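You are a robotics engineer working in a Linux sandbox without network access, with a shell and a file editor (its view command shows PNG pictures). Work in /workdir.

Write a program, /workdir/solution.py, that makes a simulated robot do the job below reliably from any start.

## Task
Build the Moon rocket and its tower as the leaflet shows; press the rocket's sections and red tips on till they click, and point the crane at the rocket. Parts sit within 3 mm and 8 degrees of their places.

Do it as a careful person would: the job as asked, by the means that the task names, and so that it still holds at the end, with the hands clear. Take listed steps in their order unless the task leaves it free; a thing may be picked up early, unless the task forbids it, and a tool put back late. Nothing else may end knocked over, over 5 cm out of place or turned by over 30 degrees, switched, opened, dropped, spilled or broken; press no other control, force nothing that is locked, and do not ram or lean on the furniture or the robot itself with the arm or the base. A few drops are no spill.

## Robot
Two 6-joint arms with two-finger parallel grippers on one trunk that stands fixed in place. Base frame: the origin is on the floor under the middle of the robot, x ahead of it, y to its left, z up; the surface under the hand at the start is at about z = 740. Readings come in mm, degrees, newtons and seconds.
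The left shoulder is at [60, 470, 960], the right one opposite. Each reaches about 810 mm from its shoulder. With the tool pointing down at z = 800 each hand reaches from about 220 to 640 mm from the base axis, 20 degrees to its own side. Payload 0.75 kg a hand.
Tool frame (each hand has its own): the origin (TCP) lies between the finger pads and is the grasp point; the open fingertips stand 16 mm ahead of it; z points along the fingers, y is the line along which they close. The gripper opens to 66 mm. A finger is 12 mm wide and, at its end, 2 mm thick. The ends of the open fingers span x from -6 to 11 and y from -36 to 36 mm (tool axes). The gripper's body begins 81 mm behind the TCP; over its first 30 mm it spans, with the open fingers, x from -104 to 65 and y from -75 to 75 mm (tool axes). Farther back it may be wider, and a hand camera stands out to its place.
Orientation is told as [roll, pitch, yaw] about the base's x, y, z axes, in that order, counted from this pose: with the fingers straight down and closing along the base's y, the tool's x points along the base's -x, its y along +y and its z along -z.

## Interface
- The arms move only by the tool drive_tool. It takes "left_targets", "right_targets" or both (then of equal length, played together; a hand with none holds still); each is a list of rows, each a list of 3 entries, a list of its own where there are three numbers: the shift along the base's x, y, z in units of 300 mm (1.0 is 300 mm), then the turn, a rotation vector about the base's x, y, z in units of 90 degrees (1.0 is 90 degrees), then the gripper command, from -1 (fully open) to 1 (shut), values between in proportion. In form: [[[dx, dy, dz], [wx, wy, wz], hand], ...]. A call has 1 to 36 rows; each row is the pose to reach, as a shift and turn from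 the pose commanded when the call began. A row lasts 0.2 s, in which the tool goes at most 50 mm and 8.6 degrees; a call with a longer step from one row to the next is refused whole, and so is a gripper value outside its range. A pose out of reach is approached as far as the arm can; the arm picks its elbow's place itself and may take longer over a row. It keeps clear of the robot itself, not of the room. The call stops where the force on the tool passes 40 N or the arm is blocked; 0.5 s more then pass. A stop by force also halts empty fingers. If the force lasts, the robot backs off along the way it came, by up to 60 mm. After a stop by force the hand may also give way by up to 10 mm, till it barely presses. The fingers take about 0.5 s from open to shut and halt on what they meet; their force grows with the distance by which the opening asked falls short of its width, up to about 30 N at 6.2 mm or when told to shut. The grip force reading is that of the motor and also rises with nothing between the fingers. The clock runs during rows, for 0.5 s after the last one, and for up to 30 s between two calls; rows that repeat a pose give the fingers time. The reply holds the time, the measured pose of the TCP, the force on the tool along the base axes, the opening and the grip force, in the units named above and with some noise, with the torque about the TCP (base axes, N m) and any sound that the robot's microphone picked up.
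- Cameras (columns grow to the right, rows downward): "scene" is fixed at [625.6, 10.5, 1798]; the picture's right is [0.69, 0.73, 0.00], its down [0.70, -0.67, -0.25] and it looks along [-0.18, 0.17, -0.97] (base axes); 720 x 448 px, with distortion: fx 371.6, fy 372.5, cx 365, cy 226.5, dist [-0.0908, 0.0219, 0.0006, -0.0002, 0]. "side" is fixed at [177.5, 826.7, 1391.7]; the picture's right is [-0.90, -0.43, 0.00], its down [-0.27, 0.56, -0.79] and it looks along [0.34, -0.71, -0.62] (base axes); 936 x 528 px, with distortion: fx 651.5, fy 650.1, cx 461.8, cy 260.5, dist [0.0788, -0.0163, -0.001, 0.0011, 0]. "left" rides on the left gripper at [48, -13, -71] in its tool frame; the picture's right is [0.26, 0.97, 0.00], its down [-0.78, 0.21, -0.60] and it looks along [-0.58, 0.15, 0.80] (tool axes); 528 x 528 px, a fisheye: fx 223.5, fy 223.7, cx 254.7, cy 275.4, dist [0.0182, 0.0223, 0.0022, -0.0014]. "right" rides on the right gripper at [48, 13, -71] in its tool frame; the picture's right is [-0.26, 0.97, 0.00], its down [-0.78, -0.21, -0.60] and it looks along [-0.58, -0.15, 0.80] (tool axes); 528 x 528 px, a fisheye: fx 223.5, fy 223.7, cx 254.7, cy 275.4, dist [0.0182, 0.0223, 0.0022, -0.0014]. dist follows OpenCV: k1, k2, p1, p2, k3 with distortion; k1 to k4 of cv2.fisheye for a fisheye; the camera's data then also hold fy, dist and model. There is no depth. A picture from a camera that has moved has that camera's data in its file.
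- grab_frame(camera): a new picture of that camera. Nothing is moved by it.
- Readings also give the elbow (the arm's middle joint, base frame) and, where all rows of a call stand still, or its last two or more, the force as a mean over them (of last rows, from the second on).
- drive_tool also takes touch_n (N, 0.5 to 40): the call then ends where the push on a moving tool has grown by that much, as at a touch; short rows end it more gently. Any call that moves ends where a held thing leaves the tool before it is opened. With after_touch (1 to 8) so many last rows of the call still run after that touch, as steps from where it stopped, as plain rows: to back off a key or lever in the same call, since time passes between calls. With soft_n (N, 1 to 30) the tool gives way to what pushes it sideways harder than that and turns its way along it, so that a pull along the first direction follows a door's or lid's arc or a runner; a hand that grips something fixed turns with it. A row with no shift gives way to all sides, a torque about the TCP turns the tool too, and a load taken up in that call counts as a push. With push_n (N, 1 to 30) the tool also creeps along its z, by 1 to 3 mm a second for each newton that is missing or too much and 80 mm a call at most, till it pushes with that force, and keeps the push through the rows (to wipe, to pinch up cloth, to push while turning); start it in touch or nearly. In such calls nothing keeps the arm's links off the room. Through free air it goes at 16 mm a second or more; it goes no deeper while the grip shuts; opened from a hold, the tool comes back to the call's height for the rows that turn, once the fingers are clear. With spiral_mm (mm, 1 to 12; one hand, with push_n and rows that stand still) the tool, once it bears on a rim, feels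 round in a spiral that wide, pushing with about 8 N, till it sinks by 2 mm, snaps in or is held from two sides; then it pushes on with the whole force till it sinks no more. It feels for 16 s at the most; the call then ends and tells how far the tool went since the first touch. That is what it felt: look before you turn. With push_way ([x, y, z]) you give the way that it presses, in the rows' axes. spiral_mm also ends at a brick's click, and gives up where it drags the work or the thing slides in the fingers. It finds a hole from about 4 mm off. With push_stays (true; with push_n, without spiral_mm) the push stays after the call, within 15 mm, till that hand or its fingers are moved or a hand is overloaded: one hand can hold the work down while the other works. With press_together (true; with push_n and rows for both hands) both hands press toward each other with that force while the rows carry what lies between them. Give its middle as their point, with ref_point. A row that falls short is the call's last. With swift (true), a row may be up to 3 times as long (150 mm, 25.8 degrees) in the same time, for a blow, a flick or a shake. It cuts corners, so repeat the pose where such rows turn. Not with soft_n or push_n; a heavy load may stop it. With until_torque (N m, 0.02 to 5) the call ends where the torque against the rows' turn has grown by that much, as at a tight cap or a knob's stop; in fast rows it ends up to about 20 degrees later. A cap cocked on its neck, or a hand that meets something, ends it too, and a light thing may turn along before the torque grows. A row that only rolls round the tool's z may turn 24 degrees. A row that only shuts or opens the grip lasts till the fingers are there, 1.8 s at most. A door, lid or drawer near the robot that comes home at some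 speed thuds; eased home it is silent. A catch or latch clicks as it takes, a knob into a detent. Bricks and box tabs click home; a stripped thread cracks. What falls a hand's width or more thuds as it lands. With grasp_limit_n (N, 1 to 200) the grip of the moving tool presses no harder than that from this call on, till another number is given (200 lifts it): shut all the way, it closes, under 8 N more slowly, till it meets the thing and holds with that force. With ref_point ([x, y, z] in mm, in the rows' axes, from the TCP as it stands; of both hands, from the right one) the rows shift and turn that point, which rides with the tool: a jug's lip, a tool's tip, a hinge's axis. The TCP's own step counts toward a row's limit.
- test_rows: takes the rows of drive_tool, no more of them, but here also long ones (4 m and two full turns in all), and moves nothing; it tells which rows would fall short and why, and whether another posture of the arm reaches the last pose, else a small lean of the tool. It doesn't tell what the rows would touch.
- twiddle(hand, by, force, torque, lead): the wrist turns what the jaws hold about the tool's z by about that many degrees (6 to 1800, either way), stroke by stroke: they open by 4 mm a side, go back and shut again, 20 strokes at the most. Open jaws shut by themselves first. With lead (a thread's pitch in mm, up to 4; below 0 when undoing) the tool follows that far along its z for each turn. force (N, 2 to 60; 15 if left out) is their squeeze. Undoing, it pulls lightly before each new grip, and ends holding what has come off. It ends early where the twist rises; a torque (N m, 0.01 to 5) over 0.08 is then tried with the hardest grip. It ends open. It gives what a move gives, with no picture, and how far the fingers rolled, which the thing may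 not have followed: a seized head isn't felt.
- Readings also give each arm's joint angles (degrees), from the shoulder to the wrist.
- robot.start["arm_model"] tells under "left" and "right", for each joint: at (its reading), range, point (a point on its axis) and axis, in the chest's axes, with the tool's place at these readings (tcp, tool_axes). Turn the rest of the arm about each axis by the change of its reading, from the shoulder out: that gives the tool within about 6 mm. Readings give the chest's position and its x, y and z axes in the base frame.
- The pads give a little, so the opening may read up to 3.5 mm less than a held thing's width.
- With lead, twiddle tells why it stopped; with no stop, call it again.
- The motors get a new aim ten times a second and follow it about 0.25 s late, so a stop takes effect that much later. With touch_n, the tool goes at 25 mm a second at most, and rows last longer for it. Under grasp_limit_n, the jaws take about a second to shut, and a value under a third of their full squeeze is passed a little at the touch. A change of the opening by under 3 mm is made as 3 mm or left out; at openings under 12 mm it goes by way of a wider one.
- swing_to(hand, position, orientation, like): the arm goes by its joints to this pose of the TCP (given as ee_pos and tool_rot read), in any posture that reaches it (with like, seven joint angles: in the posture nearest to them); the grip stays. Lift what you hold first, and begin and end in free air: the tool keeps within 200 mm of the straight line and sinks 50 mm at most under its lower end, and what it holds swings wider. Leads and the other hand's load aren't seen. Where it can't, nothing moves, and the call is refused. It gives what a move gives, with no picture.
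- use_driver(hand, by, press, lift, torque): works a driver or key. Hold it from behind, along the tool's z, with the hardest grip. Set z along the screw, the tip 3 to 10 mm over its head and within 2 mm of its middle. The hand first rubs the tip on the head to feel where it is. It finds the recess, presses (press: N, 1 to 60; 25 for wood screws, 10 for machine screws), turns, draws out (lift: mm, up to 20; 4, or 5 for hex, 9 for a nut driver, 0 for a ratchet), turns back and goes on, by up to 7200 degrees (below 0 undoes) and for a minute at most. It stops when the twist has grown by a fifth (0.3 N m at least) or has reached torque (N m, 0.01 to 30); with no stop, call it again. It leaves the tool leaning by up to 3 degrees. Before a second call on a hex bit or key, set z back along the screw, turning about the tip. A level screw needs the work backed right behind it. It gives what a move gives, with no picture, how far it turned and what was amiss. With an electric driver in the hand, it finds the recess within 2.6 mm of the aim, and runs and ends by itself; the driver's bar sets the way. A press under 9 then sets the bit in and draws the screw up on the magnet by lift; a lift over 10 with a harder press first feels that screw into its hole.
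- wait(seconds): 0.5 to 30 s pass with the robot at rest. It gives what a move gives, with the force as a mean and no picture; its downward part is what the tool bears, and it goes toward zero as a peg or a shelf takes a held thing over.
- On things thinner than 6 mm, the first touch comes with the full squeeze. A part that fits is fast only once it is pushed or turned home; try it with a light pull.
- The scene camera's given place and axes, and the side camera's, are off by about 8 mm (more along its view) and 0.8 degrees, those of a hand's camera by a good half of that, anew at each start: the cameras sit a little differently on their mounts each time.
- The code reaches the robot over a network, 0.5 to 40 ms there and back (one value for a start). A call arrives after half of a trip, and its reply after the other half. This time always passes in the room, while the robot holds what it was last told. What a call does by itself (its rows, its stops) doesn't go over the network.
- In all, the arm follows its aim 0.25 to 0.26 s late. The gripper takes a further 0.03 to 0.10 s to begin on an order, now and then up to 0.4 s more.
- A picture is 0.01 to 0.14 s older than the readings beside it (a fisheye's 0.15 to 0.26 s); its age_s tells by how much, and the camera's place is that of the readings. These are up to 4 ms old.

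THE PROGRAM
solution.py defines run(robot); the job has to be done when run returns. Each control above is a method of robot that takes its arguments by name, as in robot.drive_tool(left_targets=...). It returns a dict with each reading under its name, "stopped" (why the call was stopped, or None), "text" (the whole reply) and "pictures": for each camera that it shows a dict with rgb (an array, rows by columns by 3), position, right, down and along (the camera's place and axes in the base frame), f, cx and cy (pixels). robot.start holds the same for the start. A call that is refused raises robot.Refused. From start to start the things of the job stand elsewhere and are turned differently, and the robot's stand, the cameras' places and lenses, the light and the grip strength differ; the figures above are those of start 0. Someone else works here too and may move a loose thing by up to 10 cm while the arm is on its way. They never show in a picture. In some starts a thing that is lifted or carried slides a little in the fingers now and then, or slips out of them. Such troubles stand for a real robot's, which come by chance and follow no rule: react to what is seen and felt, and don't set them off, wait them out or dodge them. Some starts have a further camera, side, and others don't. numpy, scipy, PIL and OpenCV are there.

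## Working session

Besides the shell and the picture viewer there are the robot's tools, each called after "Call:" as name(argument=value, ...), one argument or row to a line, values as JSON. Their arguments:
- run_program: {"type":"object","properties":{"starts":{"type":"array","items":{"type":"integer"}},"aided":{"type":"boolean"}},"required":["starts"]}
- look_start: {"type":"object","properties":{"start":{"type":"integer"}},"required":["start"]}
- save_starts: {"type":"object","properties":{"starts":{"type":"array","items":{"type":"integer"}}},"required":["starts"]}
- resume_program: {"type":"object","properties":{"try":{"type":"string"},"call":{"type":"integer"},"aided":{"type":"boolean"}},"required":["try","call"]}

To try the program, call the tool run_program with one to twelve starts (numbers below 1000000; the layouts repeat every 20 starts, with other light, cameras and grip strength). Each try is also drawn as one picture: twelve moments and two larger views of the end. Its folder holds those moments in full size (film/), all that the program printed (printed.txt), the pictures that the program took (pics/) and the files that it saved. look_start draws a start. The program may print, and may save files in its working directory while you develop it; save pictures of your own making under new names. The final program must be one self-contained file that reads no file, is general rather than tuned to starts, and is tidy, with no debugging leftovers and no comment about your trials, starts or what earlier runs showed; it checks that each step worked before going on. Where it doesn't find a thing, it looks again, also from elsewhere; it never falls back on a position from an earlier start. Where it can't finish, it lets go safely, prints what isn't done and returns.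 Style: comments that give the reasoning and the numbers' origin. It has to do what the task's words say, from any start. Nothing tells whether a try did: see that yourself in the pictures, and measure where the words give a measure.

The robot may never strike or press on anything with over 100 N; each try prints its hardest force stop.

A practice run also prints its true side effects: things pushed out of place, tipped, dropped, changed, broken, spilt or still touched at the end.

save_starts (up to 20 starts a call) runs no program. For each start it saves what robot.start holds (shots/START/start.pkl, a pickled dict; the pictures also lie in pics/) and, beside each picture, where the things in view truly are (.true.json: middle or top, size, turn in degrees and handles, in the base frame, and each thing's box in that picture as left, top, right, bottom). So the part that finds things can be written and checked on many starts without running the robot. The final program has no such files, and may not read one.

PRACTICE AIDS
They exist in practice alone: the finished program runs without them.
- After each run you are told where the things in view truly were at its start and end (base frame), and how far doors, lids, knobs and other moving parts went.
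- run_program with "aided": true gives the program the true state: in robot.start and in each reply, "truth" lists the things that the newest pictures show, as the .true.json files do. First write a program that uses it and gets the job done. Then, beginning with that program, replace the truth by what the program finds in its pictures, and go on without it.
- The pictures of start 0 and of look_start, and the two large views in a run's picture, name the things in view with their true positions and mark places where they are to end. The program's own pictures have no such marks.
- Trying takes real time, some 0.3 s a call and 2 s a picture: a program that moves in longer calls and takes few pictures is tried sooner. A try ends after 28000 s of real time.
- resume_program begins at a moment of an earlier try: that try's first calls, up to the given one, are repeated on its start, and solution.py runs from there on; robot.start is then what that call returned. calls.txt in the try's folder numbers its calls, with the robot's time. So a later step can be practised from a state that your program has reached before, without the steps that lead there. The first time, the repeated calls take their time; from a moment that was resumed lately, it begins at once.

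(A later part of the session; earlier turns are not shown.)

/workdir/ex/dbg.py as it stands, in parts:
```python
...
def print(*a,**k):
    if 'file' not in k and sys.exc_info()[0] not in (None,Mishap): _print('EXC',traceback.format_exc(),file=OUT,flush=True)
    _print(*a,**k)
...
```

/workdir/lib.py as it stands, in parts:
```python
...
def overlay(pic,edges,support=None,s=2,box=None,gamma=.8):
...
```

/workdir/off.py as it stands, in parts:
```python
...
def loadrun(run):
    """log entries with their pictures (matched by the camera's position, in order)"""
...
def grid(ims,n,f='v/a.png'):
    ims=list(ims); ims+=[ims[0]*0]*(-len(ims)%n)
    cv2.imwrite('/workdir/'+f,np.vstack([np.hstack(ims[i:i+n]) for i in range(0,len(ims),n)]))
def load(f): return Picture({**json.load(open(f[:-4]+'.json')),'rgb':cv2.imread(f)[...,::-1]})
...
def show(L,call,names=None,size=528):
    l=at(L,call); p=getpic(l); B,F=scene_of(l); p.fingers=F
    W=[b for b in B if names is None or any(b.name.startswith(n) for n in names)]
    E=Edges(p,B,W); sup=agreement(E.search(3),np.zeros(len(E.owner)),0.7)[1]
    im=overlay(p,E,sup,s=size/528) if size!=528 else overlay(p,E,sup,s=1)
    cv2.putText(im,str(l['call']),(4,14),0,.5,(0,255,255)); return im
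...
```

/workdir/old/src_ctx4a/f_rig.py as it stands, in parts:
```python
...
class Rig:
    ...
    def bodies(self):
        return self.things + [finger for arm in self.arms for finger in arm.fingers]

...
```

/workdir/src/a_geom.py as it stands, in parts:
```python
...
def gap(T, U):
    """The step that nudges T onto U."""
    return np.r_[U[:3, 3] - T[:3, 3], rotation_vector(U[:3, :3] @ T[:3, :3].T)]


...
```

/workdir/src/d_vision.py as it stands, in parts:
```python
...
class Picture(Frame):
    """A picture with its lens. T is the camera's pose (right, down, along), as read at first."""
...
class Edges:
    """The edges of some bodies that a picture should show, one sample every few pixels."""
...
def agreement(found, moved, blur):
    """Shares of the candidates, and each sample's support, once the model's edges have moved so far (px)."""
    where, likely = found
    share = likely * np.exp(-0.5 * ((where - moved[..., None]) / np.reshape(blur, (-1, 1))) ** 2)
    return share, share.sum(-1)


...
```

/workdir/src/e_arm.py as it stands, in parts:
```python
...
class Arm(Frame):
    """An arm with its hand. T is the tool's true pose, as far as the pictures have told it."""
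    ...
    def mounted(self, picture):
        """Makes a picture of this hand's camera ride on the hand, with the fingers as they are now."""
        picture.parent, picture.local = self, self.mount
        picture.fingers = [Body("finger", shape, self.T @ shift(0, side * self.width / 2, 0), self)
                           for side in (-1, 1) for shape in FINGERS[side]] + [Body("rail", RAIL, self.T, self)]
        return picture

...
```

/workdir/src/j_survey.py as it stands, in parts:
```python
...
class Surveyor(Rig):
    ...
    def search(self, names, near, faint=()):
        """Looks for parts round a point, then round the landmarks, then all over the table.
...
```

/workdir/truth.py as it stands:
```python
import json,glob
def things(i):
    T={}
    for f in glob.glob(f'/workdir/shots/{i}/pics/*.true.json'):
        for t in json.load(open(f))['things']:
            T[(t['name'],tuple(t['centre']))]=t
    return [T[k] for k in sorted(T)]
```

```bash
cd /workdir && cat rs.py off.py lib.py; for f in runs/048_start*/log.txt; do tail -n 1 $f; done; grep -h "FIND first" runs/04[78]_*/log.txt
```

```text
"""replays recorded surveys offline: rs.py RUN.."""
from off import *
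import truth
V='-v' in sys.argv
def dd(d): return np.r_[d[:3],np.degrees(d[3:])]
class Fake:
    class Refused(Exception): pass
    def __init__(s,run):
        s.n=int(run.split('start')[1]); s.start=pickle.load(open(f'/workdir/shots/{s.n}/start.pkl','rb'))
        F=sorted([f for f in glob.glob(f'/workdir/runs/{run}/pics/*.json') if not f.endswith('true.json') and not f.split('/')[-1].startswith('000')],key=lambda f:int(f.split('/')[-1].split('_')[0]))
        s.scene=[f for f in F if 'scene' in f][0]; s.hand=[f for f in F if 'scene' not in f][:14]
    def data(s,f): return {**json.load(open(f)),'rgb':cv2.imread(f[:-5]+'.png')[...,::-1]}
    def grab_frame(s,camera): return {'pictures':{camera:s.start['pictures']['side'] if camera=='side' else s.data(s.scene if camera=='scene' else s.next)}}
class Stop(Exception): pass
class S(Builder):
    def take_command(s,arm): pass
    def park(s,arm): pass
    def travel(s,arm,goal):
        best=(1e9,None)
        for f in s.robot.hand:
            if arm.hand in f.split('/')[-1]:
                j=json.load(open(f)); T=Picture({**j,'rgb':np.zeros((2,2,3))}).read@inverse(arm.given_mount); d=gap(T,goal)
                best=min(best,(norm(d[:3])+200*norm(d[3:]),f))
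        if best[0]>70: raise Stop('no such picture %.0f'%best[0])
        s.robot.next=best[1]; s.forget(arm,300)
    def view(s,*a):
        try: return super().view(*a)
        except Stop as e:
            if V: print('   (no picture)')
            return False
    def search(s,names,near,faint=()): s.missing=list(names); s.faint=[(round(x,2),p.name) for x,p in faint]
    def look(s,pic,*a,**k):
        P=[x.T for x in s.landmarks]; T=pic.parent.T; f=super().look(pic,*a,**k)
        if V: print('  look',pic.parent.hand,*['%s %.2f/%d'%(x.name[0],*f.seen(x))+(' MOVED%s'%dd(gap(p,x.T))[[0,1,5]] if norm(gap(p,x.T))>2 else '') for x,p in zip(s.landmarks,P) if f.seen(x)[1]>10],'arm',dd(gap(T,pic.parent.T))[:3],'LOST' if s.lost else '')
        s.shares+= [(x.name[0],f.seen(x)[0]) for x in s.landmarks if f.seen(x)[1]>150]
        return f
_find=Finder.find
def find(f,views,*a):
    b,sh=_find(f,views,*a)
    if b: b.share=sh
    FOUND.append((f.name,sh)); return b,sh
Finder.find=find
NAMES={'first':'first','second':'second','tail':'tail','tower':'tower','booster':'booster','ring':'ring','third':'third','crane':'crane','fin':'fin','capsule':'capsule'}
def main(run):
    global FOUND; FOUND=[]
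    t=time.process_time(); r=Fake(run); b=S(r); b.missing=[]; b.shares=[]
    try: b.survey()
    except Mishap as e: print('MISHAP',e)
    TT=truth.things(r.n); out=[]; errs=[]
    for p in b.loose:
        c=[x for x in TT if p.name in x['name'] and not (p.name=='tower' and ('crane' in x['name'] or 'escape' in x['name']))]
        m=apply(p.T,p.shape.middle if p.name!='crane' else (24.7,0,15))
        e=min([(norm(m[:2]-x['centre'][:2]),tuple(m[:2]-x['centre'][:2])) for x in c])[1] if c else None
        if e is not None: errs.append(e)
        p.e=e
    mean=np.median(errs,0) if errs else 0
    for p in b.loose:
        bad=p.e is not None and norm(np.array(p.e)-mean)>9
        out.append('%s%02.0f%s%s'%(p.name[:3],100*p.share,'L' if lies(p) else '','(BAD %.0f)'%norm(np.array(p.e)-mean) if bad else ''))
    sh=lambda k:'%s %.2f/%.2f'%(k,np.min([s for n,s in b.shares if n==k] or [0]),np.mean([s for n,s in b.shares if n==k] or [0]))
    print(run,sh('p'),sh('g'),sh('b'),'off',np.round(mean,1),'cpu %.0f'%(time.process_time()-t),'\n   ',*out,'MISSING %s'%[(n,round(s,2)) for n,s in FOUND if n in b.missing and s<b.FOUND] if b.missing else '',getattr(b,'faint','') or '',flush=True)
    return b
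ALL='016_start21 016_start22 016_start23 016_start25 028_start26 028_start27 028_start43 028_start45 032_start48 032_start49 032_start50 032_start51 033_start60 033_start64 033_start70 033_start72'.split()
if __name__=='__main__':
    A=[a for a in sys.argv[1:] if a!='-v']
    for run in (ALL[::2] if A==['a'] else ALL[1::2] if A==['b'] else [r for r in ALL if r[-2:] in A] or A): main(run)
from lib import *
def loadlog(run): return pickle.load(open(f'/workdir/runs/{run}/log.pkl','rb'))
def pic(l): p=Picture(l['pic']); p.T=l['T']; return p
def rect(p,T,x0,x1,z0,z1,s=5,face=True,gamma=.7,grid=10,y=0,plan=False):
    """picture on the plane through T's z axis that faces the camera (or its xz plane)"""
    if face: e=apply(inverse(T),p.T[:3,3]); T=T@turn('z',bearing(e)+90)
    X,Z=np.meshgrid(np.arange(x0,x1,1/s),np.arange(z1,z0,-1/s))
    uv=p.project(apply(T,np.stack([X,Z,X*0+y] if plan else [X,X*0+y,Z],-1))).astype(np.float32)
    im=cv2.remap(p.rgb[...,::-1],uv[...,0],uv[...,1],cv2.INTER_CUBIC); im=(255*np.clip(im/255,0,1)**gamma).astype(np.uint8)
    for x in range(-(-x0//grid)*grid,x1,grid):
        u=int((x-x0)*s); cv2.putText(im,str(x),(u-8,10),0,.35,(0,255,255))
        for z in range(-(-z0//grid)*grid,z1,grid): cv2.drawMarker(im,(u,int((z1-z)*s)),(255,255,0),0,4)
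    for z in range(-(-z0//grid)*grid,z1,grid): cv2.putText(im,str(z),(0,int((z1-z)*s)+3),0,.35,(0,255,255))
    return im
import json
def loadrun(run):
    """log entries with their pictures (matched by the camera's position, in order)"""
    L=pickle.load(open(f'/workdir/runs/{run}/log.pkl','rb'))
    J=[(f,json.load(open(f))) for f in sorted(glob.glob(f'/workdir/runs/{run}/pics/*.json'),key=lambda f:int(f.split('/')[-1].split('_')[0])) if not f.endswith('true.json')]
    J=[(f,j) for f,j in J if 'position' in j and ('left' in f.split('/')[-1] or 'right' in f.split('/')[-1])]; k=0
    for l in L:
        for i in list(range(k,len(J)))+list(range(k)):
            if norm(np.array(J[i][1]['position'])-l['pic']['position'])<.06: l['file']=J[i][0][:-5]+'.png'; k=i; break
        else: l['file']=None
    return L
def getpic(l):
    p=Picture({**l['pic'],'rgb':cv2.imread(l['file'])[...,::-1]}); p.T=l['T']; return p
def shape_of(n): return SHAPES[n] if n in SHAPES else pad_shape() if n=='pad' else tray_shape(n.split()[0])
def scene_of(l):
    B=[Body(n,shape_of(n),T) for n,T,h in l['bodies']]
    F=[Body('finger',s,l['tool']@shift(0,side*l['width']/2,0)) for side in (-1,1) for s in finger_shapes(side)]
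    return B,F
def at(L,call): return min(L,key=lambda l:abs(l['call']-call))
def crop(p,E,body,sup=None,size=420,m=25,plain=False):
    px=p.project(apply(body.T,np.vstack([s.corners for s in body.shape.solids]))); c=(px.min(0)+px.max(0))/2; r=int((px.max(0)-px.min(0)).max()/2+m)
    x0,y0=int(np.clip(c[0]-r,0,max(0,528-2*r))),int(np.clip(c[1]-r,0,max(0,528-2*r))); s=size/(2*r)
    im=cv2.resize((255*(p.rgb[y0:y0+2*r,x0:x0+2*r,::-1]/255)**.8).astype(np.uint8),(size,size),interpolation=cv2.INTER_CUBIC)
    if E is not None and not plain:
        E.place()
        for i,(u,v) in enumerate(E.pixels):
            col=(255,255,0) if sup is None else ((0,255,0) if sup[i]>.15 else (255,0,255))
            if E.weight[i]<1: col=tuple(c*.6 for c in col)
            cv2.circle(im,(int((u-x0+.5)*s*16-8),int((v-y0+.5)*s*16-8)),20,col,-1,cv2.LINE_AA,4)
    return im
def grid(ims,n,f='v/a.png'):
    ims=list(ims); ims+=[ims[0]*0]*(-len(ims)%n)
    cv2.imwrite('/workdir/'+f,np.vstack([np.hstack(ims[i:i+n]) for i in range(0,len(ims),n)]))
def load(f): return Picture({**json.load(open(f[:-4]+'.json')),'rgb':cv2.imread(f)[...,::-1]})
def gmap(v,n):
    g=v.gain[PAINT[n]].reshape(v.size); return (np.dstack([np.maximum(-g,0)*.6,np.maximum(g,0),np.maximum(g,0)])*255).astype(np.uint8)
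def show(L,call,names=None,size=528):
    l=at(L,call); p=getpic(l); B,F=scene_of(l); p.fingers=F
    W=[b for b in B if names is None or any(b.name.startswith(n) for n in names)]
    E=Edges(p,B,W); sup=agreement(E.search(3),np.zeros(len(E.owner)),0.7)[1]
    im=overlay(p,E,sup,s=size/528) if size!=528 else overlay(p,E,sup,s=1)
    cv2.putText(im,str(l['call']),(4,14),0,.5,(0,255,255)); return im
def showc(L,call,name,near=None,size=380,m=25,plain=False,also=()):
    l=at(L,call); p=getpic(l); B,F=scene_of(l); p.fingers=F
    C=[b for b in B if b.name==name]; b=min(C,key=lambda b:norm(b.T[:2,3]-(l['tool'][:2,3] if near is None else near)))
    E=Edges(p,B,[b]+[x for x in B if x.name in also]); sup=agreement(E.search(3),np.zeros(len(E.owner)),0.7)[1] if len(E.owner) else None
    im=crop(p,E,b,sup,size,m,plain); cv2.putText(im,str(l['call']),(4,14),0,.5,(0,255,255)); return im
import glob,pickle,sys,time
for _f in sorted(glob.glob('/workdir/src/*.py')): exec(compile(open(_f).read(),_f,'exec'))
np.set_printoptions(precision=2,suppress=True,linewidth=200)
from mont import mont,zoom
def overlay(pic,edges,support=None,s=2,box=None,gamma=.8):
    x0,y0,x1,y1=box or (0,0,pic.rgb.shape[1],pic.rgb.shape[0])
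    x0,y0=max(0,int(x0)),max(0,int(y0)); x1,y1=int(x1),int(y1)
    im=zoom(pic.rgb[...,::-1].astype(np.uint8),(x0,y0,x1,y1),s,gamma,0)
    edges.place()
    for i,(u,v) in enumerate(edges.pixels):
        col=(255,255,0) if support is None else ((0,255,0) if support[i]>.15 else (255,0,255))
        if edges.weight[i]<1: col=tuple(c*.6 for c in col)
        cv2.circle(im,(int((u-x0+.5)*s*16-8),int((v-y0+.5)*s*16-8)),int(14 if s<3 else 18),col,-1,cv2.LINE_AA,4)
    return im
real 2671 cpu 188
real 2167 cpu 158
real 2260 cpu 170
real 2411 cpu 240
  34    86  ALIGN [-1.7 -0.8  0.3] [ 1.1 -0.5 -0. ]
real 2238 cpu 170
real 2387 cpu 175
real 2136 cpu 148
real 3375 cpu 428
real 2286 cpu 182
real 2381 cpu 624
real 2196 cpu 163
           FIND first 0.71 [585. 443. 744.] yaw 4 lean 0 views 12 cpu 3.3
           FIND first 0.70 [490. 402. 744.] yaw 6 lean 0 views 12 cpu 3.1
           FIND first 0.59 [484. 389. 744.] yaw 5 lean 0 views 12 cpu 4.0
           FIND first 0.82 [525. 306. 744.] yaw 2 lean 0 views 12 cpu 0.6
           FIND first 0.64 [524. 395. 744.] yaw 0 lean 0 views 12 cpu 3.7
           FIND first 0.55 [493. 451. 744.] yaw 4 lean 0 views 12 cpu 5.3
           FIND first 0.49 [457. 406. 744.] yaw 1 lean 0 views 4 cpu 2.2
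           FIND first 0.50 [457. 406. 744.] yaw 1 lean 0 views 4 cpu 2.2
           FIND first 0.67 [455. 407. 744.] yaw 1 lean 0 views 4 cpu 1.9
           FIND first 0.65 [524. 396. 744.] yaw 1 lean 0 views 12 cpu 3.9
           FIND first 0.66 [489. 437. 744.] yaw 2 lean 0 views 12 cpu 4.3
           FIND first 0.57 [524. 303. 744.] yaw -5 lean 0 views 12 cpu 5.1
           FIND first 0.72 [524. 446. 744.] yaw 2 lean 0 views 12 cpu 3.9
           FIND first 0.72 [528. 391. 744.] yaw 4 lean 0 views 12 cpu 21.0
           FIND first 0.57 [484. 305. 744.] yaw 3 lean 0 views 12 cpu 4.3
           FIND first 0.59 [528. 392. 744.] yaw 2 lean 0 views 12 cpu 4.2
           FIND first 0.65 [530. 295. 744.] yaw 5 lean 0 views 12 cpu 22.5
           FIND first 0.62 [487. 461. 744.] yaw 4 lean 0 views 12 cpu 4.6
           FIND first 0.57 [616. 354. 744.] yaw 2 lean 0 views 12 cpu 22.7
           FIND first 0.63 [621. 349. 744.] yaw 4 lean 0 views 12 cpu 4.0
           FIND first 0.67 [534. 388. 744.] yaw 2 lean 0 views 12 cpu 3.8
```

```bash
cd /workdir && cat src/d_vision.py
```

```text
# ------------------------------------------------------------------ pictures

class Picture(Frame):
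    """A picture with its lens. T is the camera's pose (right, down, along), as read at first."""

    def __init__(self, data):
        self.rgb = np.asarray(data["rgb"], np.float32)
        u, _, v = np.linalg.svd(np.c_[data["right"], data["down"], data["along"]])
        self.read = pose(data["position"], u @ v)
        super().__init__(self.read)
        self.focal = float(data["f"])
        self.lens = np.array([[self.focal, 0, data["cx"]], [0, data.get("fy", self.focal), data["cy"]], [0, 0, 1]])
        self.distortion = np.array(data.get("dist", np.zeros(5)), float)
        self.fisheye = data.get("model") == "fisheye"
        self.fingers = []

    def freeze(self, anchor=None):
        """Leaves a hand's picture where it was taken, as seen from an anchor or the room, and the fingers in it too."""
        self.attach(anchor)
        for finger in self.fingers:
            finger.attach(self)

    def project(self, points):
        T = self.T
        x, y, z = np.moveaxis((points - T[:3, 3]) @ T[:3, :3], -1, 0)
        k = self.distortion
        if self.fisheye:
            r = np.hypot(x, y) + 1e-9
            angle = np.minimum(np.arctan2(r, z), 1.5)
            a2 = angle * angle
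            scale = angle * (1 + a2 * (k[0] + a2 * (k[1] + a2 * (k[2] + a2 * k[3])))) / r
            x, y = x * scale, y * scale
        else:
            x, y = x / np.maximum(z, 1), y / np.maximum(z, 1)
            r2 = np.minimum(x * x + y * y, 2)
            scale = 1 + r2 * (k[0] + r2 * (k[1] + r2 * k[4]))
            x, y = (x * scale + 2 * k[2] * x * y + k[3] * (r2 + 2 * x * x),
                    y * scale + 2 * k[3] * x * y + k[2] * (r2 + 2 * y * y))
        return np.stack([x, y], -1) * self.lens.diagonal()[:2] + self.lens[:2, 2]

    def rays(self, pixels):
        """The directions that pixels look along, in the base frame."""
        undistort = cv2.fisheye.undistortPoints if self.fisheye else cv2.undistortPoints
        flat = undistort(pixels.reshape(-1, 1, 2).astype(float), self.lens, self.distortion)
        return unit(np.c_[flat[:, 0], np.ones(len(flat))]) @ self.T[:3, :3].T

    def shows(self, pixels, margin=6):
        rows, columns = self.rgb.shape[:2]
        inside = np.all((pixels > margin) & (pixels < (columns - margin, rows - margin)), axis=-1)
        if self.fisheye:  # the lens's image circle is as wide as the picture
            inside &= norm(pixels - self.lens[:2, 2]) < columns / 2 - margin
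        return inside

    def sample(self, pixels, image=None):
        """Colours at pixels given as an array of rows x columns x 2."""
        image = self.rgb if image is None else image
        return cv2.remap(image, pixels.astype(np.float32), None, cv2.INTER_LINEAR, borderMode=cv2.BORDER_REPLICATE)


class Edges:
    """The edges of some bodies that a picture should show, one sample every few pixels."""

    FIELDS = "owner group kind local tangent contrast slack weight".split()

    def __init__(self, picture, bodies, wanted, spacing=3.0):
        self.picture, self.bodies = picture, bodies + picture.fingers
        eye = picture.T[:3, 3]
        runs = []
        for body in wanted:
            local_eye = apply(inverse(body.T), eye)
            lines = [(*edge, STEP) for solid in body.shape.solids for edge in solid.edges(local_eye)]
            runs += [(self.bodies.index(body), *line) for line in lines + body.shape.lines]
        sizes = [len(run[1]) for run in runs]
        self.owner, self.kind = (np.repeat([run[k] for run in runs], sizes) for k in (0, 3))
        self.local, self.tangent = (np.vstack([run[k] for run in runs]) for k in (1, 2))
        self.group = np.repeat(np.arange(len(runs)), sizes)
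        count = sum(sizes)
        self.contrast, self.slack, self.weight = np.zeros((count, 3)), np.ones((count, 2)), np.ones(count)
        self.place()
        strides = np.r_[0, np.minimum(norm(np.diff(self.pixels, axis=0)), spacing)]
        self.keep(picture.shows(self.pixels) & (np.diff(np.cumsum(strides) // spacing, prepend=-1) > 0))
        self.judge()

    def keep(self, mask):
        for field in self.FIELDS:
            setattr(self, field, getattr(self, field)[mask])
        self.place()

    def place(self):
        """Projects the samples. 'across' is how far (px) an edge moves for each mm that it is shifted."""
        poses = np.array([body.T for body in self.bodies])[self.owner]
        self.points = np.einsum("nij,nj->ni", poses[:, :3, :3], self.local) + poses[:, :3, 3]
        tangent = np.einsum("nij,nj->ni", poses[:, :3, :3], self.tangent)
        self.sight = self.points - self.picture.T[:3, 3]
        self.side = unit(np.cross(self.sight, tangent))
        probes = self.points + 0.1 * np.stack([0 * tangent, tangent, self.side])
        self.pixels, ahead, beside = self.picture.project(probes)
        self.along = unit(ahead - self.pixels)
        self.normal = self.along[:, ::-1] * (-1, 1)
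        rate = 10 * ((beside - self.pixels) * self.normal).sum(1)
        self.normal *= np.sign(rate)[:, None]
        self.across = self.side * abs(rate)[:, None]
        self.doubt = np.array([body.shape.doubt for body in self.bodies])[self.owner] * abs(rate)

    def judge(self):
        """Casts rays 0.3 and 2.2 px to both sides: drops hidden samples, and distrusts crowded ones."""
        offsets = np.array([-2.2, -0.3, 0.3, 2.2])[:, None, None] / self.picture.focal
        rays = unit(unit(self.sight) + offsets * self.side).reshape(-1, 3)
        found = cast(self.bodies, self.picture.T[:3, 3], rays)
        far_a, a, b, far_b = zip(*(np.split(field, 4) for field in found))
        distance = norm(self.sight)
        own = [(hit[1] == self.owner) & (abs(hit[0] - distance) < 2 + 0.03 * distance) for hit in (a, b)]
        free = np.minimum(a[0], b[0]) > 0.97 * distance - 2
        # Light comes from above, so tops are brighter than walls.
        shade = [PAINT_LOG[hit[3]] + np.log(0.65 + 0.35 * np.maximum(hit[2][:, 2:], 0)) for hit in (a, b)]
        self.contrast = shade[1] - shade[0]
        self.slack = np.c_[0.3 * np.maximum(PAINT_SLACK[a[3]], PAINT_SLACK[b[3]]) + 0.45 * abs(self.contrast.mean(1)),
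                           np.hypot(HUE_SLACK[a[3]], HUE_SLACK[b[3]])]
        rounded = np.array([body.shape.rounded for body in self.bodies] + [False])

        def alike(p, q):
            smooth = ((p[2] * q[2]).sum(1) > 0.85) & (abs(p[0] - q[0]) < 0.08 * p[0])
            return (p[1] == q[1]) & (p[3] == q[3]) & (smooth | rounded[p[1]])

        self.weight = np.where(alike(a, far_a) & alike(b, far_b), 1.0, 0.15)
        faint = (self.kind == DARK_LINE) & (norm(self.across) < 1.15)  # thinner than half a pixel
        self.keep((own[0] | own[1]) & free & ~faint & (alike(a, b) == (self.kind != STEP)))

    def rates(self, free):
        """How far (px) each sample moves for a unit step of each column of the spreads of the free things."""
        rates = 0
        for thing, sigma in free.items():
            sign = np.array([body.rides(thing) - self.picture.rides(thing) for body in self.bodies])[self.owner]
            turning = np.cross(self.points - thing.T[:3, 3], self.across)
            rates = rates + np.c_[self.across, turning] @ sigma * sign[:, None]
        return rates

    def precision(self, doubt):
        """Each sample scatters by 0.3 px, and all along one edge may share a bias of 0.15 px and the model's error."""
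        return self.weight / (0.3 ** 2 + (0.15 ** 2 + doubt ** 2) * np.bincount(self.group, self.weight)[self.group])

    def search(self, reach):
        """Finds what could be each edge within reach (px): offsets and likelihoods, samples x candidates."""
        offsets = np.arange(-2 * int(reach) - 10, 2 * int(reach) + 11) / 2
        line = self.pixels[:, None] + offsets[:, None] * self.normal[:, None]
        colour = np.mean([self.picture.sample(line + k * self.along[:, None]) for k in (-1, 0, 1)], axis=0)
        level = gaussian_filter1d(colour.mean(2), 4, axis=1) + 25
        response = norm(gaussian_filter1d(colour, 1.4, axis=1, order=1)) / level / 0.035
        for kind, channel, width, faint in ((DARK_LINE, (0.33, 0.33, 0.33), 2.2, 0.0012),
                                            (YELLOW_LINE, (-0.5, -0.5, 1), 3.6, 0.0015)):
            rows = self.kind == kind
            ridge = gaussian_filter1d(colour[rows] @ channel, width, axis=1, order=2, truncate=6)
            response[rows] = np.maximum(ridge, 0) / level[rows] / faint
        before, here, after = response[:, 7:-9], response[:, 8:-8], response[:, 9:-7]
        peak = (here > before) & (here >= after)
        likely = np.where(peak, here ** 2 / (here ** 2 + 1), 0)
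        # The change of colour across a true edge is about what the two paints give.
        logs = np.log(colour + 6)
        miss = logs[:, 12:-4] - logs[:, 4:-12] - self.contrast[:, None]
        bright = miss.mean(2)
        cost = (bright / self.slack[:, :1]) ** 2 + (norm(miss - bright[..., None]) / self.slack[:, 1:]) ** 2
        likely *= np.where(self.kind[:, None] == STEP, 0.08 + 0.92 * np.exp(-cost / 2), 1)
        where = offsets[8:-8] + 0.25 * (after - before) / np.maximum(2 * here - before - after, 1e-9) * peak
        best = np.argsort(-likely, axis=1)[:, :2 + int(reach) // 3]
        return np.take_along_axis(where, best, 1), np.take_along_axis(likely, best, 1)


def agreement(found, moved, blur):
    """Shares of the candidates, and each sample's support, once the model's edges have moved so far (px)."""
    where, likely = found
    share = likely * np.exp(-0.5 * ((where - moved[..., None]) / np.reshape(blur, (-1, 1))) ** 2)
    return share, share.sum(-1)


def settle(found, rates, weight, vote, prior, start, blurs):
    """Least squares with soft matches, from coarse to fine. Returns the steps, their information and a score."""
    x = start
    for blur in blurs:
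        share, support = agreement(found, rates @ x, blur)
        aim = (share * found[0]).sum(1) / (support + 1e-9)
        w = weight * support / (support + 0.15) * np.minimum(1, 1.7 * blurs[-1] / blur)
        information = rates.T @ (rates * w[:, None]) + np.eye(len(x))
        x = np.linalg.solve(information, rates.T @ (w * aim) - prior)
    support = agreement(found, rates @ x, blurs[-1])[1]
    return x, information, (vote * np.log1p(support / 0.15)).sum() * 0.5 - 0.5 * ((x + prior) ** 2).sum()


class Fit:
    """Moves things until the edges of the wanted bodies lie on those in some pictures.

    free maps each thing that may move (a body, a hand, the camera) to the spread of its pose;
    what rides on it moves along. The spreads in linked share their columns, which come first."""

    def __init__(self, pictures, bodies, wanted, free, linked=None, reach=(6, 3), guesses=0):
        linked = linked or {}
        ends = np.cumsum([max([0] + [sigma.shape[1] for sigma in linked.values()])]
                         + [sigma.shape[1] for sigma in free.values()])
        self.free = {thing: np.zeros((6, ends[-1])) for thing in [*linked, *free]}
        for thing, sigma in linked.items():
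            self.free[thing][:, :ends[0]] = sigma
        for (thing, sigma), first, last in zip(free.items(), ends, ends[1:]):
            self.free[thing][:, first:last] = sigma
        self.before = {thing: thing.local for thing in self.free}
        self.x, self.information, self.support = np.zeros(ends[-1]), np.eye(ends[-1]), None
        for number, pixels in enumerate(reach):
            spacing = 3.0 if pixels < 8 else 5.0
            self.edges = [Edges(picture, bodies, wanted, spacing) for picture in pictures if wanted]
            self.edges = [edges for edges in self.edges if len(edges.owner)]
            if not self.edges:
                break
            found = np.concatenate([edges.search(pixels) for edges in self.edges], axis=1)
            rates = np.vstack([edges.rates(self.free) for edges in self.edges])
            # A roughly modelled edge pulls little, but that it is matched at all counts as much as for any other.
            weight, vote = np.hstack([(edges.precision(edges.doubt), edges.precision(0)) for edges in self.edges])
            doubt = np.concatenate([edges.doubt for edges in self.edges])
            guessing = guesses and (number == 0 or pixels > 12)
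            widest = max(1.5, pixels / 6) if guessing else pixels / 2
            finest = max(0.7, pixels / 16)  # over a long way, the edges don't move quite in proportion
            blurs = np.r_[np.geomspace(widest, finest, 6 + int(pixels) // 2), finest, finest]
            blurs = np.hypot(blurs[:, None], 0.7 * doubt)
            # Where all is about right as it is, a wide blur may only lure the fit away to other edges.
            results = [settle(found, rates, weight, vote, self.x, 0 * self.x, blurs[first:]) for first in (0, -4)]
            # All is guessed at once, then the free things alone, whose few edges count for little beside the others'.
            for kept in sorted({0, ends[0]} - {ends[-1]}) if guessing else ():
                trials = np.random.default_rng(0).normal(size=(guesses, len(self.x)))
                trials *= np.linspace(0, 1.3, guesses)[:, None]
                trials[:, :kept] = max(results, key=lambda result: result[2])[0][:kept]
                some = slice(None, None, 1 + len(weight) // 250)
                support = agreement(found[:, some], trials @ rates[some].T, widest)[1]
                results += [settle(found, rates, weight, vote, self.x, start, blurs)
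                            for start in trials[np.argsort(-np.log1p(support / 0.15) @ vote[some])[:5]]]
            step, self.information, _ = max(results, key=lambda result: result[2])
            self.support = agreement(found, rates @ step, blurs[-1])[1]
            self.x = self.x + step
            for thing, sigma in self.free.items():
                thing.T = nudge(thing.T, sigma @ step)

    def undo(self):
        for thing, local in self.before.items():
            thing.local = local

    def seen(self, *bodies):
        """The share of these bodies' expected edges that the pictures bear out, and their number.

        Thin lines don't count: from afar they are too faint, and a grid also fits when it is a square off."""
        weight = np.zeros(0)
        for edges in self.edges:
            meant = np.array([body in bodies for body in edges.bodies])[edges.owner]
            weight = np.r_[weight, edges.weight * (edges.kind != DARK_LINE) * meant]
        return (weight @ (self.support > 0.15) / weight.sum(), weight.sum()) if weight.any() else (0.0, 0.0)
```

```bash
cd /workdir && cat src/e_arm.py
```

```text
# ------------------------------------------------------------------ the arm's chain

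OPEN = 66.0
TOOL_DOWN = pose(axes=np.diag([-1.0, 1.0, -1.0]))


def tool_pose(place, angles):
    """A pose from the position and the roll, pitch and yaw of the readings."""
    return pose(place, Rotation.from_euler("xyz", angles, degrees=True).as_matrix()) @ TOOL_DOWN


class Chain:
    """One arm's kinematics, with its lengths and ranges from robot.start["arm_model"].

    The six angles (radians) are the heading of the arm, the pitch of the upper arm from upright,
    the elbow, the forearm's roll, the wrist's pitch and the tool's roll, the same way round for both arms."""

    def __init__(self, model, chest):
        joints = [0, 1, 3, 4, 5, 6]  # the third entry of the model is a joint that these arms lack
        points, at = np.array(model["point"]) + chest, np.radians(model["at"])
        self.shoulder = points[1]
        self.upper, self.fore = norm(points[3] - points[1]), norm(points[5] - points[3])
        self.hand = norm(np.array(model["tcp"]) + chest - points[5])
        # The upper arm is cranked: shoulder and elbow aren't in line with its joint's zero.
        self.crank = np.arccos((points[3, 2] - points[1, 2]) / self.upper)
        heading = at[0] * model["axis"][0][2]
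        self.crank *= np.sign((points[3] - points[1])[:2] @ (np.cos(heading), np.sin(heading)))
        self.crank -= at[1]
        self.limits = np.radians(model["range"])[joints]

    def frames(self, q):
        """Each joint's point and axis, and the tool's pose."""
        def about(axis, angle):
            return rotation(np.eye(3)[axis] * angle)

        waist = about(2, q[0])
        elbow = self.shoulder + waist @ about(1, q[1] + self.crank) @ (0, 0, self.upper)
        fore = waist @ about(1, q[1] + q[2] - np.pi / 2)
        wrist = elbow + fore[:, 0] * self.fore
        rolled = fore @ about(0, q[3])
        hand = rolled @ about(1, q[4]) @ about(0, q[5])
        tool = pose(wrist + hand[:, 0] * self.hand, np.c_[-hand[:, 2], hand[:, 1], hand[:, 0]])
        points = np.array([self.shoulder, self.shoulder, elbow, wrist, wrist, wrist])
        axes = np.array([(0, 0, 1), waist[:, 1], waist[:, 1], fore[:, 0], rolled[:, 1], hand[:, 0]])
        return points, axes, tool

    def jacobian(self, q):
        points, axes, tool = self.frames(q)
        return np.c_[np.cross(axes, tool[:3, 3] - points), axes].T

    def burden(self, q):
        """The torques (N m) that the links' weights put on the joints, from a guess at their masses."""
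        points, axes, tool = self.frames(q)
        links = (1, (points[1] + points[2]) / 2, 7.8), (2, 0.4 * points[2] + 0.6 * points[3], 7.2), \
            (5, points[3] + 90 * tool[:3, 2] - 10 * tool[:3, 0], 6.5)  # the last joint before it, its middle, N
        return sum((np.cross(middle - points, (0, 0, -weight / 1000)) * axes).sum(1) * (np.arange(6) <= joint)
                   for joint, middle, weight in links)

    def wrist(self, T):
        return T[..., :3, 3] - self.hand * T[..., :3, 2] - self.shoulder

    def stretch(self, T):
        """The wrist's distance from the shoulder, as a share of the longest."""
        return norm(self.wrist(T)) / (self.upper + self.fore)

    def angles(self, T):
        """The angles for one or many tool poses. Too far a wrist gives an all but straight arm.

        The elbow is up and the wrist's pitch positive, so no way between two postures crosses a singular one."""
        wrist = self.wrist(T)
        far = np.minimum(norm(wrist), 0.998 * (self.upper + self.fore))
        heading, rise = np.arctan2(wrist[..., 1], wrist[..., 0]), np.arctan2(wrist[..., 2], norm(wrist[..., :2]))
        upper = rise + np.arccos(np.clip((self.upper ** 2 + far ** 2 - self.fore ** 2) / (2 * self.upper * far), -1, 1))
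        fore = rise - np.arccos(np.clip((self.fore ** 2 + far ** 2 - self.upper ** 2) / (2 * self.fore * far), -1, 1))
        along = np.stack([np.cos(heading) * np.cos(fore), np.sin(heading) * np.cos(fore), np.sin(fore)], -1)
        left = np.stack([-np.sin(heading), np.cos(heading), 0 * heading], -1)
        hand = np.stack([along, left, np.cross(along, left)], -2) @ T[..., :3, :3]
        lift = np.pi / 2 - upper - self.crank
        return np.stack([heading, lift, np.pi / 2 - fore - lift, np.arctan2(hand[..., 1, 2], -hand[..., 2, 2]),
                         np.arccos(np.clip(hand[..., 0, 2], -1, 1)), np.arctan2(hand[..., 0, 1], -hand[..., 0, 0])], -1)


class Arm(Frame):
    """An arm with its hand. T is the tool's true pose, as far as the pictures have told it."""

    # What makes the readings wrong: offsets of the six joints, of the shoulder's place and of the
    # tool, and a small remainder that changes with the posture.
    DOUBT = np.r_[np.radians([1.2, 1, 1, 2.5, 2.5, 3.5]), 4, 4, 4, 0.7, 0.7, 0.7, np.radians([0.2, 0.2, 0.2]),
                  0.9, 0.9, 0.9, np.radians([0.2, 0.2, 0.2])]
    REMAINDER = slice(15, 21)
    # Measured from commands and readings: a joint hangs by SAG for each N m that it bears, and friction lets it
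    # trail its command whichever way it last went, by PLAY and by DRAG for each N m.
    SAG = np.radians([0, 0.185, 0.165, 1, 0.45, 0])
    PLAY = np.radians([0.25, 0.2, 0.35, 0.08, 0.06, 0.25])
    DRAG = np.radians([0, 0.075, 0, 0, 0, 0])
    # N mm for each radian that a joint is kept from its command, from the readings of force and pose in a press.
    STIFFNESS = 1000 * np.array([85, 265, 227, 58, 100, 20])

    def __init__(self, hand, start):
        self.hand, self.side = hand, 1 if hand == "left" else -1
        model, chest = start["arm_model"][hand], np.array(start["chest position"])
        self.chain = Chain(model, chest)
        self.error = np.zeros(len(self.DOUBT))
        super().__init__(np.eye(4))
        tool = pose(np.array(model["tcp"]) + chest, Rotation.from_matrix(np.array(model["tool_axes"]).T).as_matrix())
        self.given_mount = inverse(tool) @ Picture(start["pictures"][hand]).read
        self.mount = self.given_mount
        self.held, self.opening = None, OPEN
        self.read(start)
        self.take_over(self.chain.frames(self.q)[2], sure=False)
        # The camera sits a little off its told place (4 mm, half a degree); the fingers in its picture show how.
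        picture = self.mounted(Picture(start["pictures"][hand]))
        blades, free = picture.fingers[:4:2], {picture: spread(4, 4, 4, 0.35, 0.35, 0.35)}
        Fit([picture], [], blades, free, reach=(30, 10, 4), guesses=3000)
        self.mount = picture.local

    def mounted(self, picture):
        """Makes a picture of this hand's camera ride on the hand, with the fingers as they are now."""
        picture.parent, picture.local = self, self.mount
        picture.fingers = [Body("finger", shape, self.T @ shift(0, side * self.width / 2, 0), self)
                           for side in (-1, 1) for shape in FINGERS[side]] + [Body("rail", RAIL, self.T, self)]
        return picture

    def take_over(self, command, sure):
        """Goes on from a command that the robot has set by itself."""
        self.command, self.sure, self.slack, self.bias = command, sure, np.zeros(6), np.zeros(6)

    def lead(self, q, slack):
        """How far the command must lead the joints, when they have taken up this share (-1 to 1) of their play."""
        burden = self.chain.burden(q)
        return -self.SAG * burden + slack * (self.PLAY + self.DRAG * abs(burden))

    def read(self, reply):
        self.width, self.force = reply[self.hand + "_gripper_width"], np.array(reply[self.hand + "_wrist_force"])
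        self.locate(tool_pose(reply[self.hand + "_ee_pos"], reply[self.hand + "_tool_rot"]))

    def locate(self, reading=None):
        if reading is not None:
            self.q = self.chain.angles(reading)
        self.T = self.tool_at(self.q)

    def tool_at(self, q):
        """The tool's true pose where the joints read q."""
        joints, place, tool, remainder = np.split(self.error, (6, 9, 15))
        return nudge(self.chain.frames(q + joints)[2] @ nudge(np.eye(4), tool), remainder + np.r_[place, 0, 0, 0])

    def angles(self, T):
        """What the joints must read for the tool to be truly at T (one pose or many)."""
        joints, place, tool, remainder = np.split(self.error, (6, 9, 15))
        T = T.copy()
        T[..., :3, 3] -= place + remainder[:3]
        T[..., :3, :3] = rotation(-remainder[3:]) @ T[..., :3, :3]
        return self.chain.angles(T @ inverse(nudge(np.eye(4), tool))) - joints

    def sensitivity(self):
        """The step of the tool's pose for a unit of each error."""
        return np.c_[self.chain.jacobian(self.q + self.error[:6]), np.eye(6, 3), np.kron(np.eye(2), self.T[:3, :3]),
                     np.eye(6)]

    def feasible(self, q):
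        """The nearest angles within the joints' ranges, with a degree to spare for the lead of the command."""
        return np.clip(q, *(self.chain.limits + np.radians([1, -1])).T)

    def line(self, start, goal, stride):
        """Joint angles along a straight way between poses, in steps of at most stride (mm, or sixths of a degree)."""
        step = gap(start, goal)
        count = int(max(norm(step[:3]), 6 * np.degrees(norm(step[3:]))) / stride) + 1
        return list(self.feasible(self.angles(np.array([nudge(start, step * k / count) for k in range(1, count + 1)]))))

    def sweep(self, start, goal):
        """Joint angles that turn evenly from one posture to another, in steps well within a row's limit."""
        step = goal - start
        rates = np.array([self.chain.jacobian(start + share * step) @ step for share in (0, 0.25, 0.5, 0.75, 1)])
        way, angle = norm(rates[:, :3]).max(), np.degrees(max(norm(rates[:, 3:]).max(), abs(step).max()))
        count = int(max(way / 28, angle / 5.5)) + 1
        return [start + step * k / count for k in range(1, count + 1)]

    def yielding(self):
        """How far each joint's command must be set off for the tool to push straight down with 1 N.

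        Simply commanding a lower pose would push sideways too, by up to half as much."""
        return -self.chain.jacobian(self.q)[2] / self.STIFFNESS

    def commands(self, path, push=0.0):
        """The poses to command so that the joints read these angles in spite of their friction, pushing down (N)."""
        # The robot misses each command by 0.1 degrees or so. A joint that is right already is better left to stick.
        moving = abs(np.array(path) - self.q).max(0) > np.radians(0.06)
        poses, before, pushed = [], self.q, push * self.yielding()
        for q in path:
            self.slack = moving * np.clip(self.slack + (q - before) / np.radians(0.03), -1, 1)
            poses.append(self.chain.frames(q + pushed + self.bias + self.lead(q, self.slack))[2])
            before = q
        return poses

    def row(self, T):
        step = gap(self.command, T)
        return [list(step[:3] / 300), list(np.degrees(step[3:]) / 90), float(1 - 2 * self.opening / OPEN)]
```

Call:
save_starts(
  starts=[33316,77704,61207],
)

```text
shots/33316: start.pkl, pics/000_scene.true.json, pics/000_right.true.json, pics/000_left.true.json, pics/000_side.true.json
shots/77704: start.pkl, pics/000_scene.true.json, pics/000_right.true.json, pics/000_left.true.json, pics/000_side.true.json
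shots/61207: start.pkl, pics/000_scene.true.json, pics/000_right.true.json, pics/000_left.true.json, pics/000_side.true.json
```

```bash
cd /workdir && export OMP_NUM_THREADS=1 && python - <<'E'
from off import *
L=loadrun('048_start77704')
ims=[show(L,c,['pad','green','blue']) for c in (10,12,14,20,39,41)]
grid(ims,3)
E
```

```text
(no output)
```

View /workdir/v/a.png

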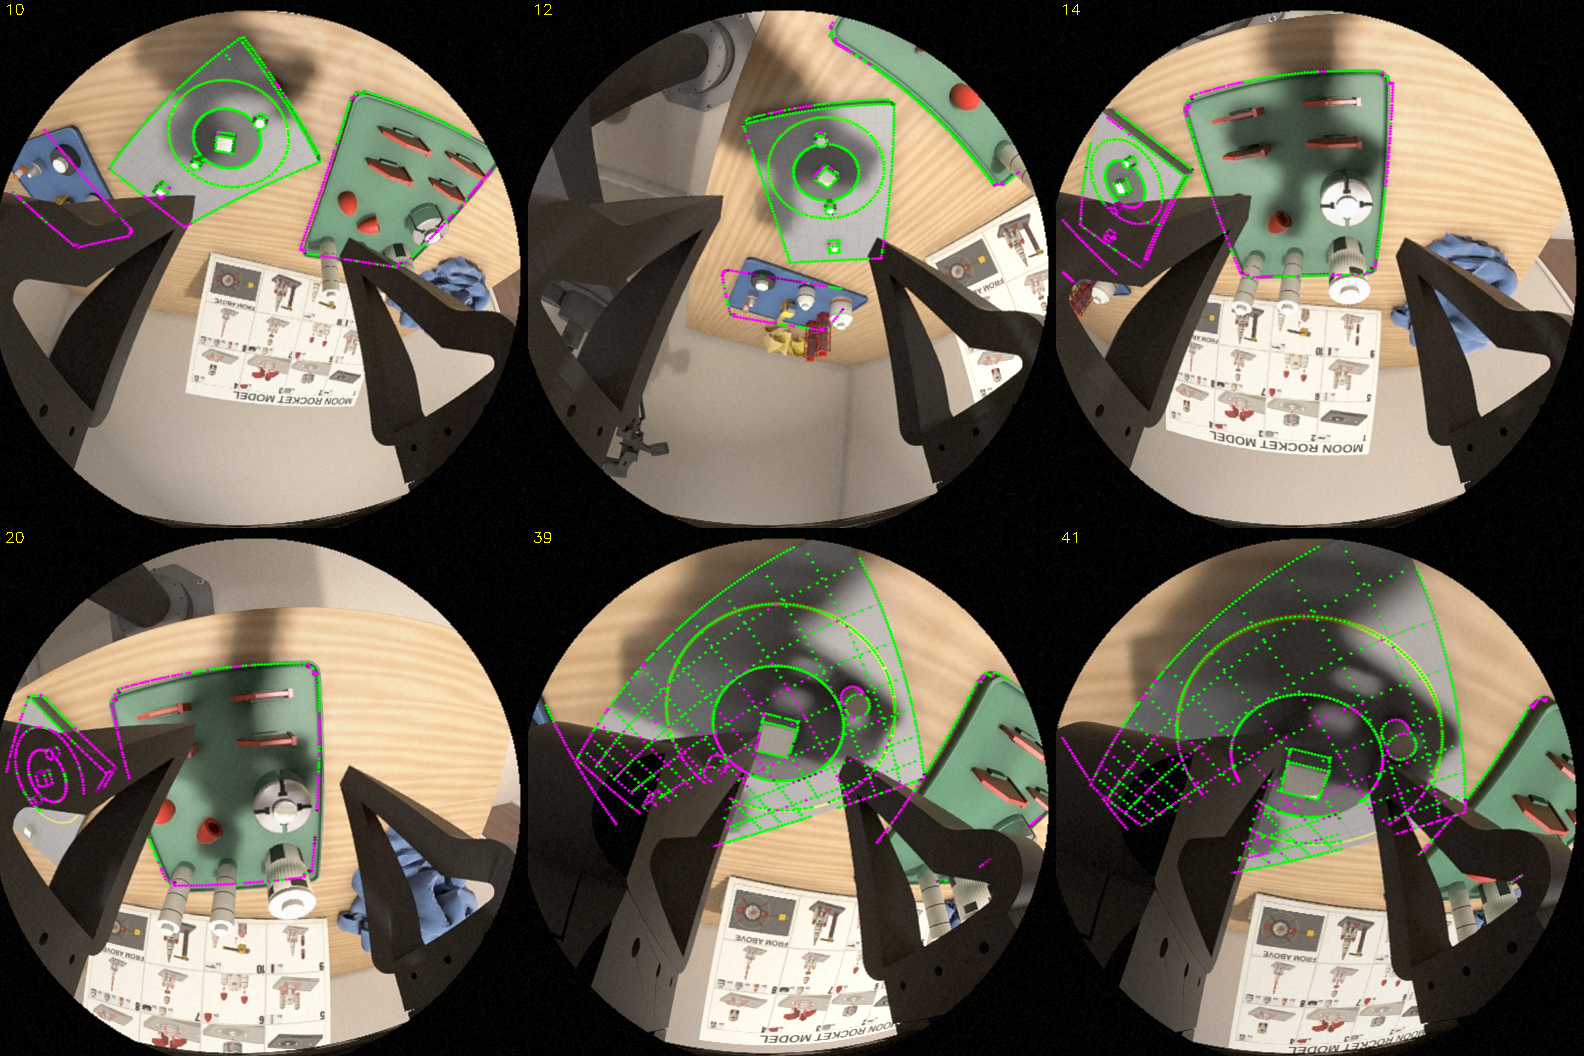

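```bash
cd /workdir && export OMP_NUM_THREADS=1 && cat > mnt.py <<'E'
from off import *
import os
def dd(d): return np.r_[d[:3],np.degrees(d[3:])]
def one(n,hand):
    st=pickle.load(open(f'/workdir/shots/{n}/start.pkl','rb')); a=Arm(hand,st)
    p=a.mounted(Picture(st['pictures'][hand])); bl=p.fingers[:4:2]
    E=Edges(p,[],bl); sup=agreement(E.search(3),np.zeros(len(E.owner)),0.7)[1]
    sh=[((sup>.15)*E.weight)[E.owner==E.bodies.index(b)].sum()/E.weight[E.owner==E.bodies.index(b)].sum() for b in bl]
    return a,p,E,sup,sh
if __name__=='__main__':
    R=[]
    for n in sorted(map(int,os.listdir('shots'))):
        for hand in ('left','right'):
            a,p,E,sup,sh=one(n,hand); R.append((min(sh),n,hand,np.round(sh,2),dd(gap(a.given_mount,a.mount))))
    R.sort(key=lambda r:r[0])
    for r in R[:12]+R[-3:]: print(*r[1:])
    print(np.std([r[4] for r in R[1:]],0),np.mean([r[4] for r in R[1:]],0),np.abs([r[4] for r in R[1:]]).max(0))
    ims=[]
    for r in R[:5]+R[-1:]:
        a,p,E,sup,sh=one(r[1],r[2]); im=overlay(p,E,sup,s=1); cv2.putText(im,'%d %s'%r[1:3],(4,14),0,.5,(0,255,255)); ims.append(im)
    grid(ims,3)
E
python mnt.py
```

```text
77704 left [0.6  0.19] [ 4.63  2.42  6.09  0.05  0.35 -0.13]
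22 right [0.85 1.  ] [-0.91 -4.33  1.44  0.35  0.34 -0.2 ]
2 right [0.86 1.  ] [-3.35 -4.33  2.71 -0.41 -0.24  0.21]
12 right [0.87 1.  ] [ 1.65  4.48 -3.55  0.3  -0.02 -0.11]
61207 right [0.88 1.  ] [ 3.19  7.06 -7.4  -0.05 -0.04 -0.14]
212 right [0.9 1. ] [ 4.53 -2.83  7.99 -0.02 -0.4   0.02]
10 right [0.91 1.  ] [ 0.7  -2.09  0.99 -0.05 -0.21 -0.04]
15 right [0.92 0.99] [-0.53 -8.26  3.73  0.    0.44  0.04]
202 right [0.93 1.  ] [ 5.36  6.04 -5.65 -0.07 -0.15  0.  ]
210 right [0.93 1.  ] [ 6.45  4.47 -5.47 -0.14  0.08 -0.02]
7 right [0.93 1.  ] [ 8.34  5.12 -4.58  0.2  -0.62 -0.39]
212 left [0.99 0.93] [-8.46  1.95  5.24 -0.32  0.21 -0.3 ]
217 right [1. 1.] [-0.44 -1.98  4.93 -0.03  0.18  0.14]
61207 left [1. 1.] [  1.02  -1.75 -10.55  -0.11  -0.06  -0.01]
77704 right [1. 1.] [ 1.39 -3.02 -1.96 -0.37  0.03  0.39]
[3.76 3.28 4.59 0.2  0.21 0.23] [-0.72 -0.   -1.38 -0.04  0.05 -0.03] [ 9.74  8.26 12.65  0.5   0.62  0.67]
```

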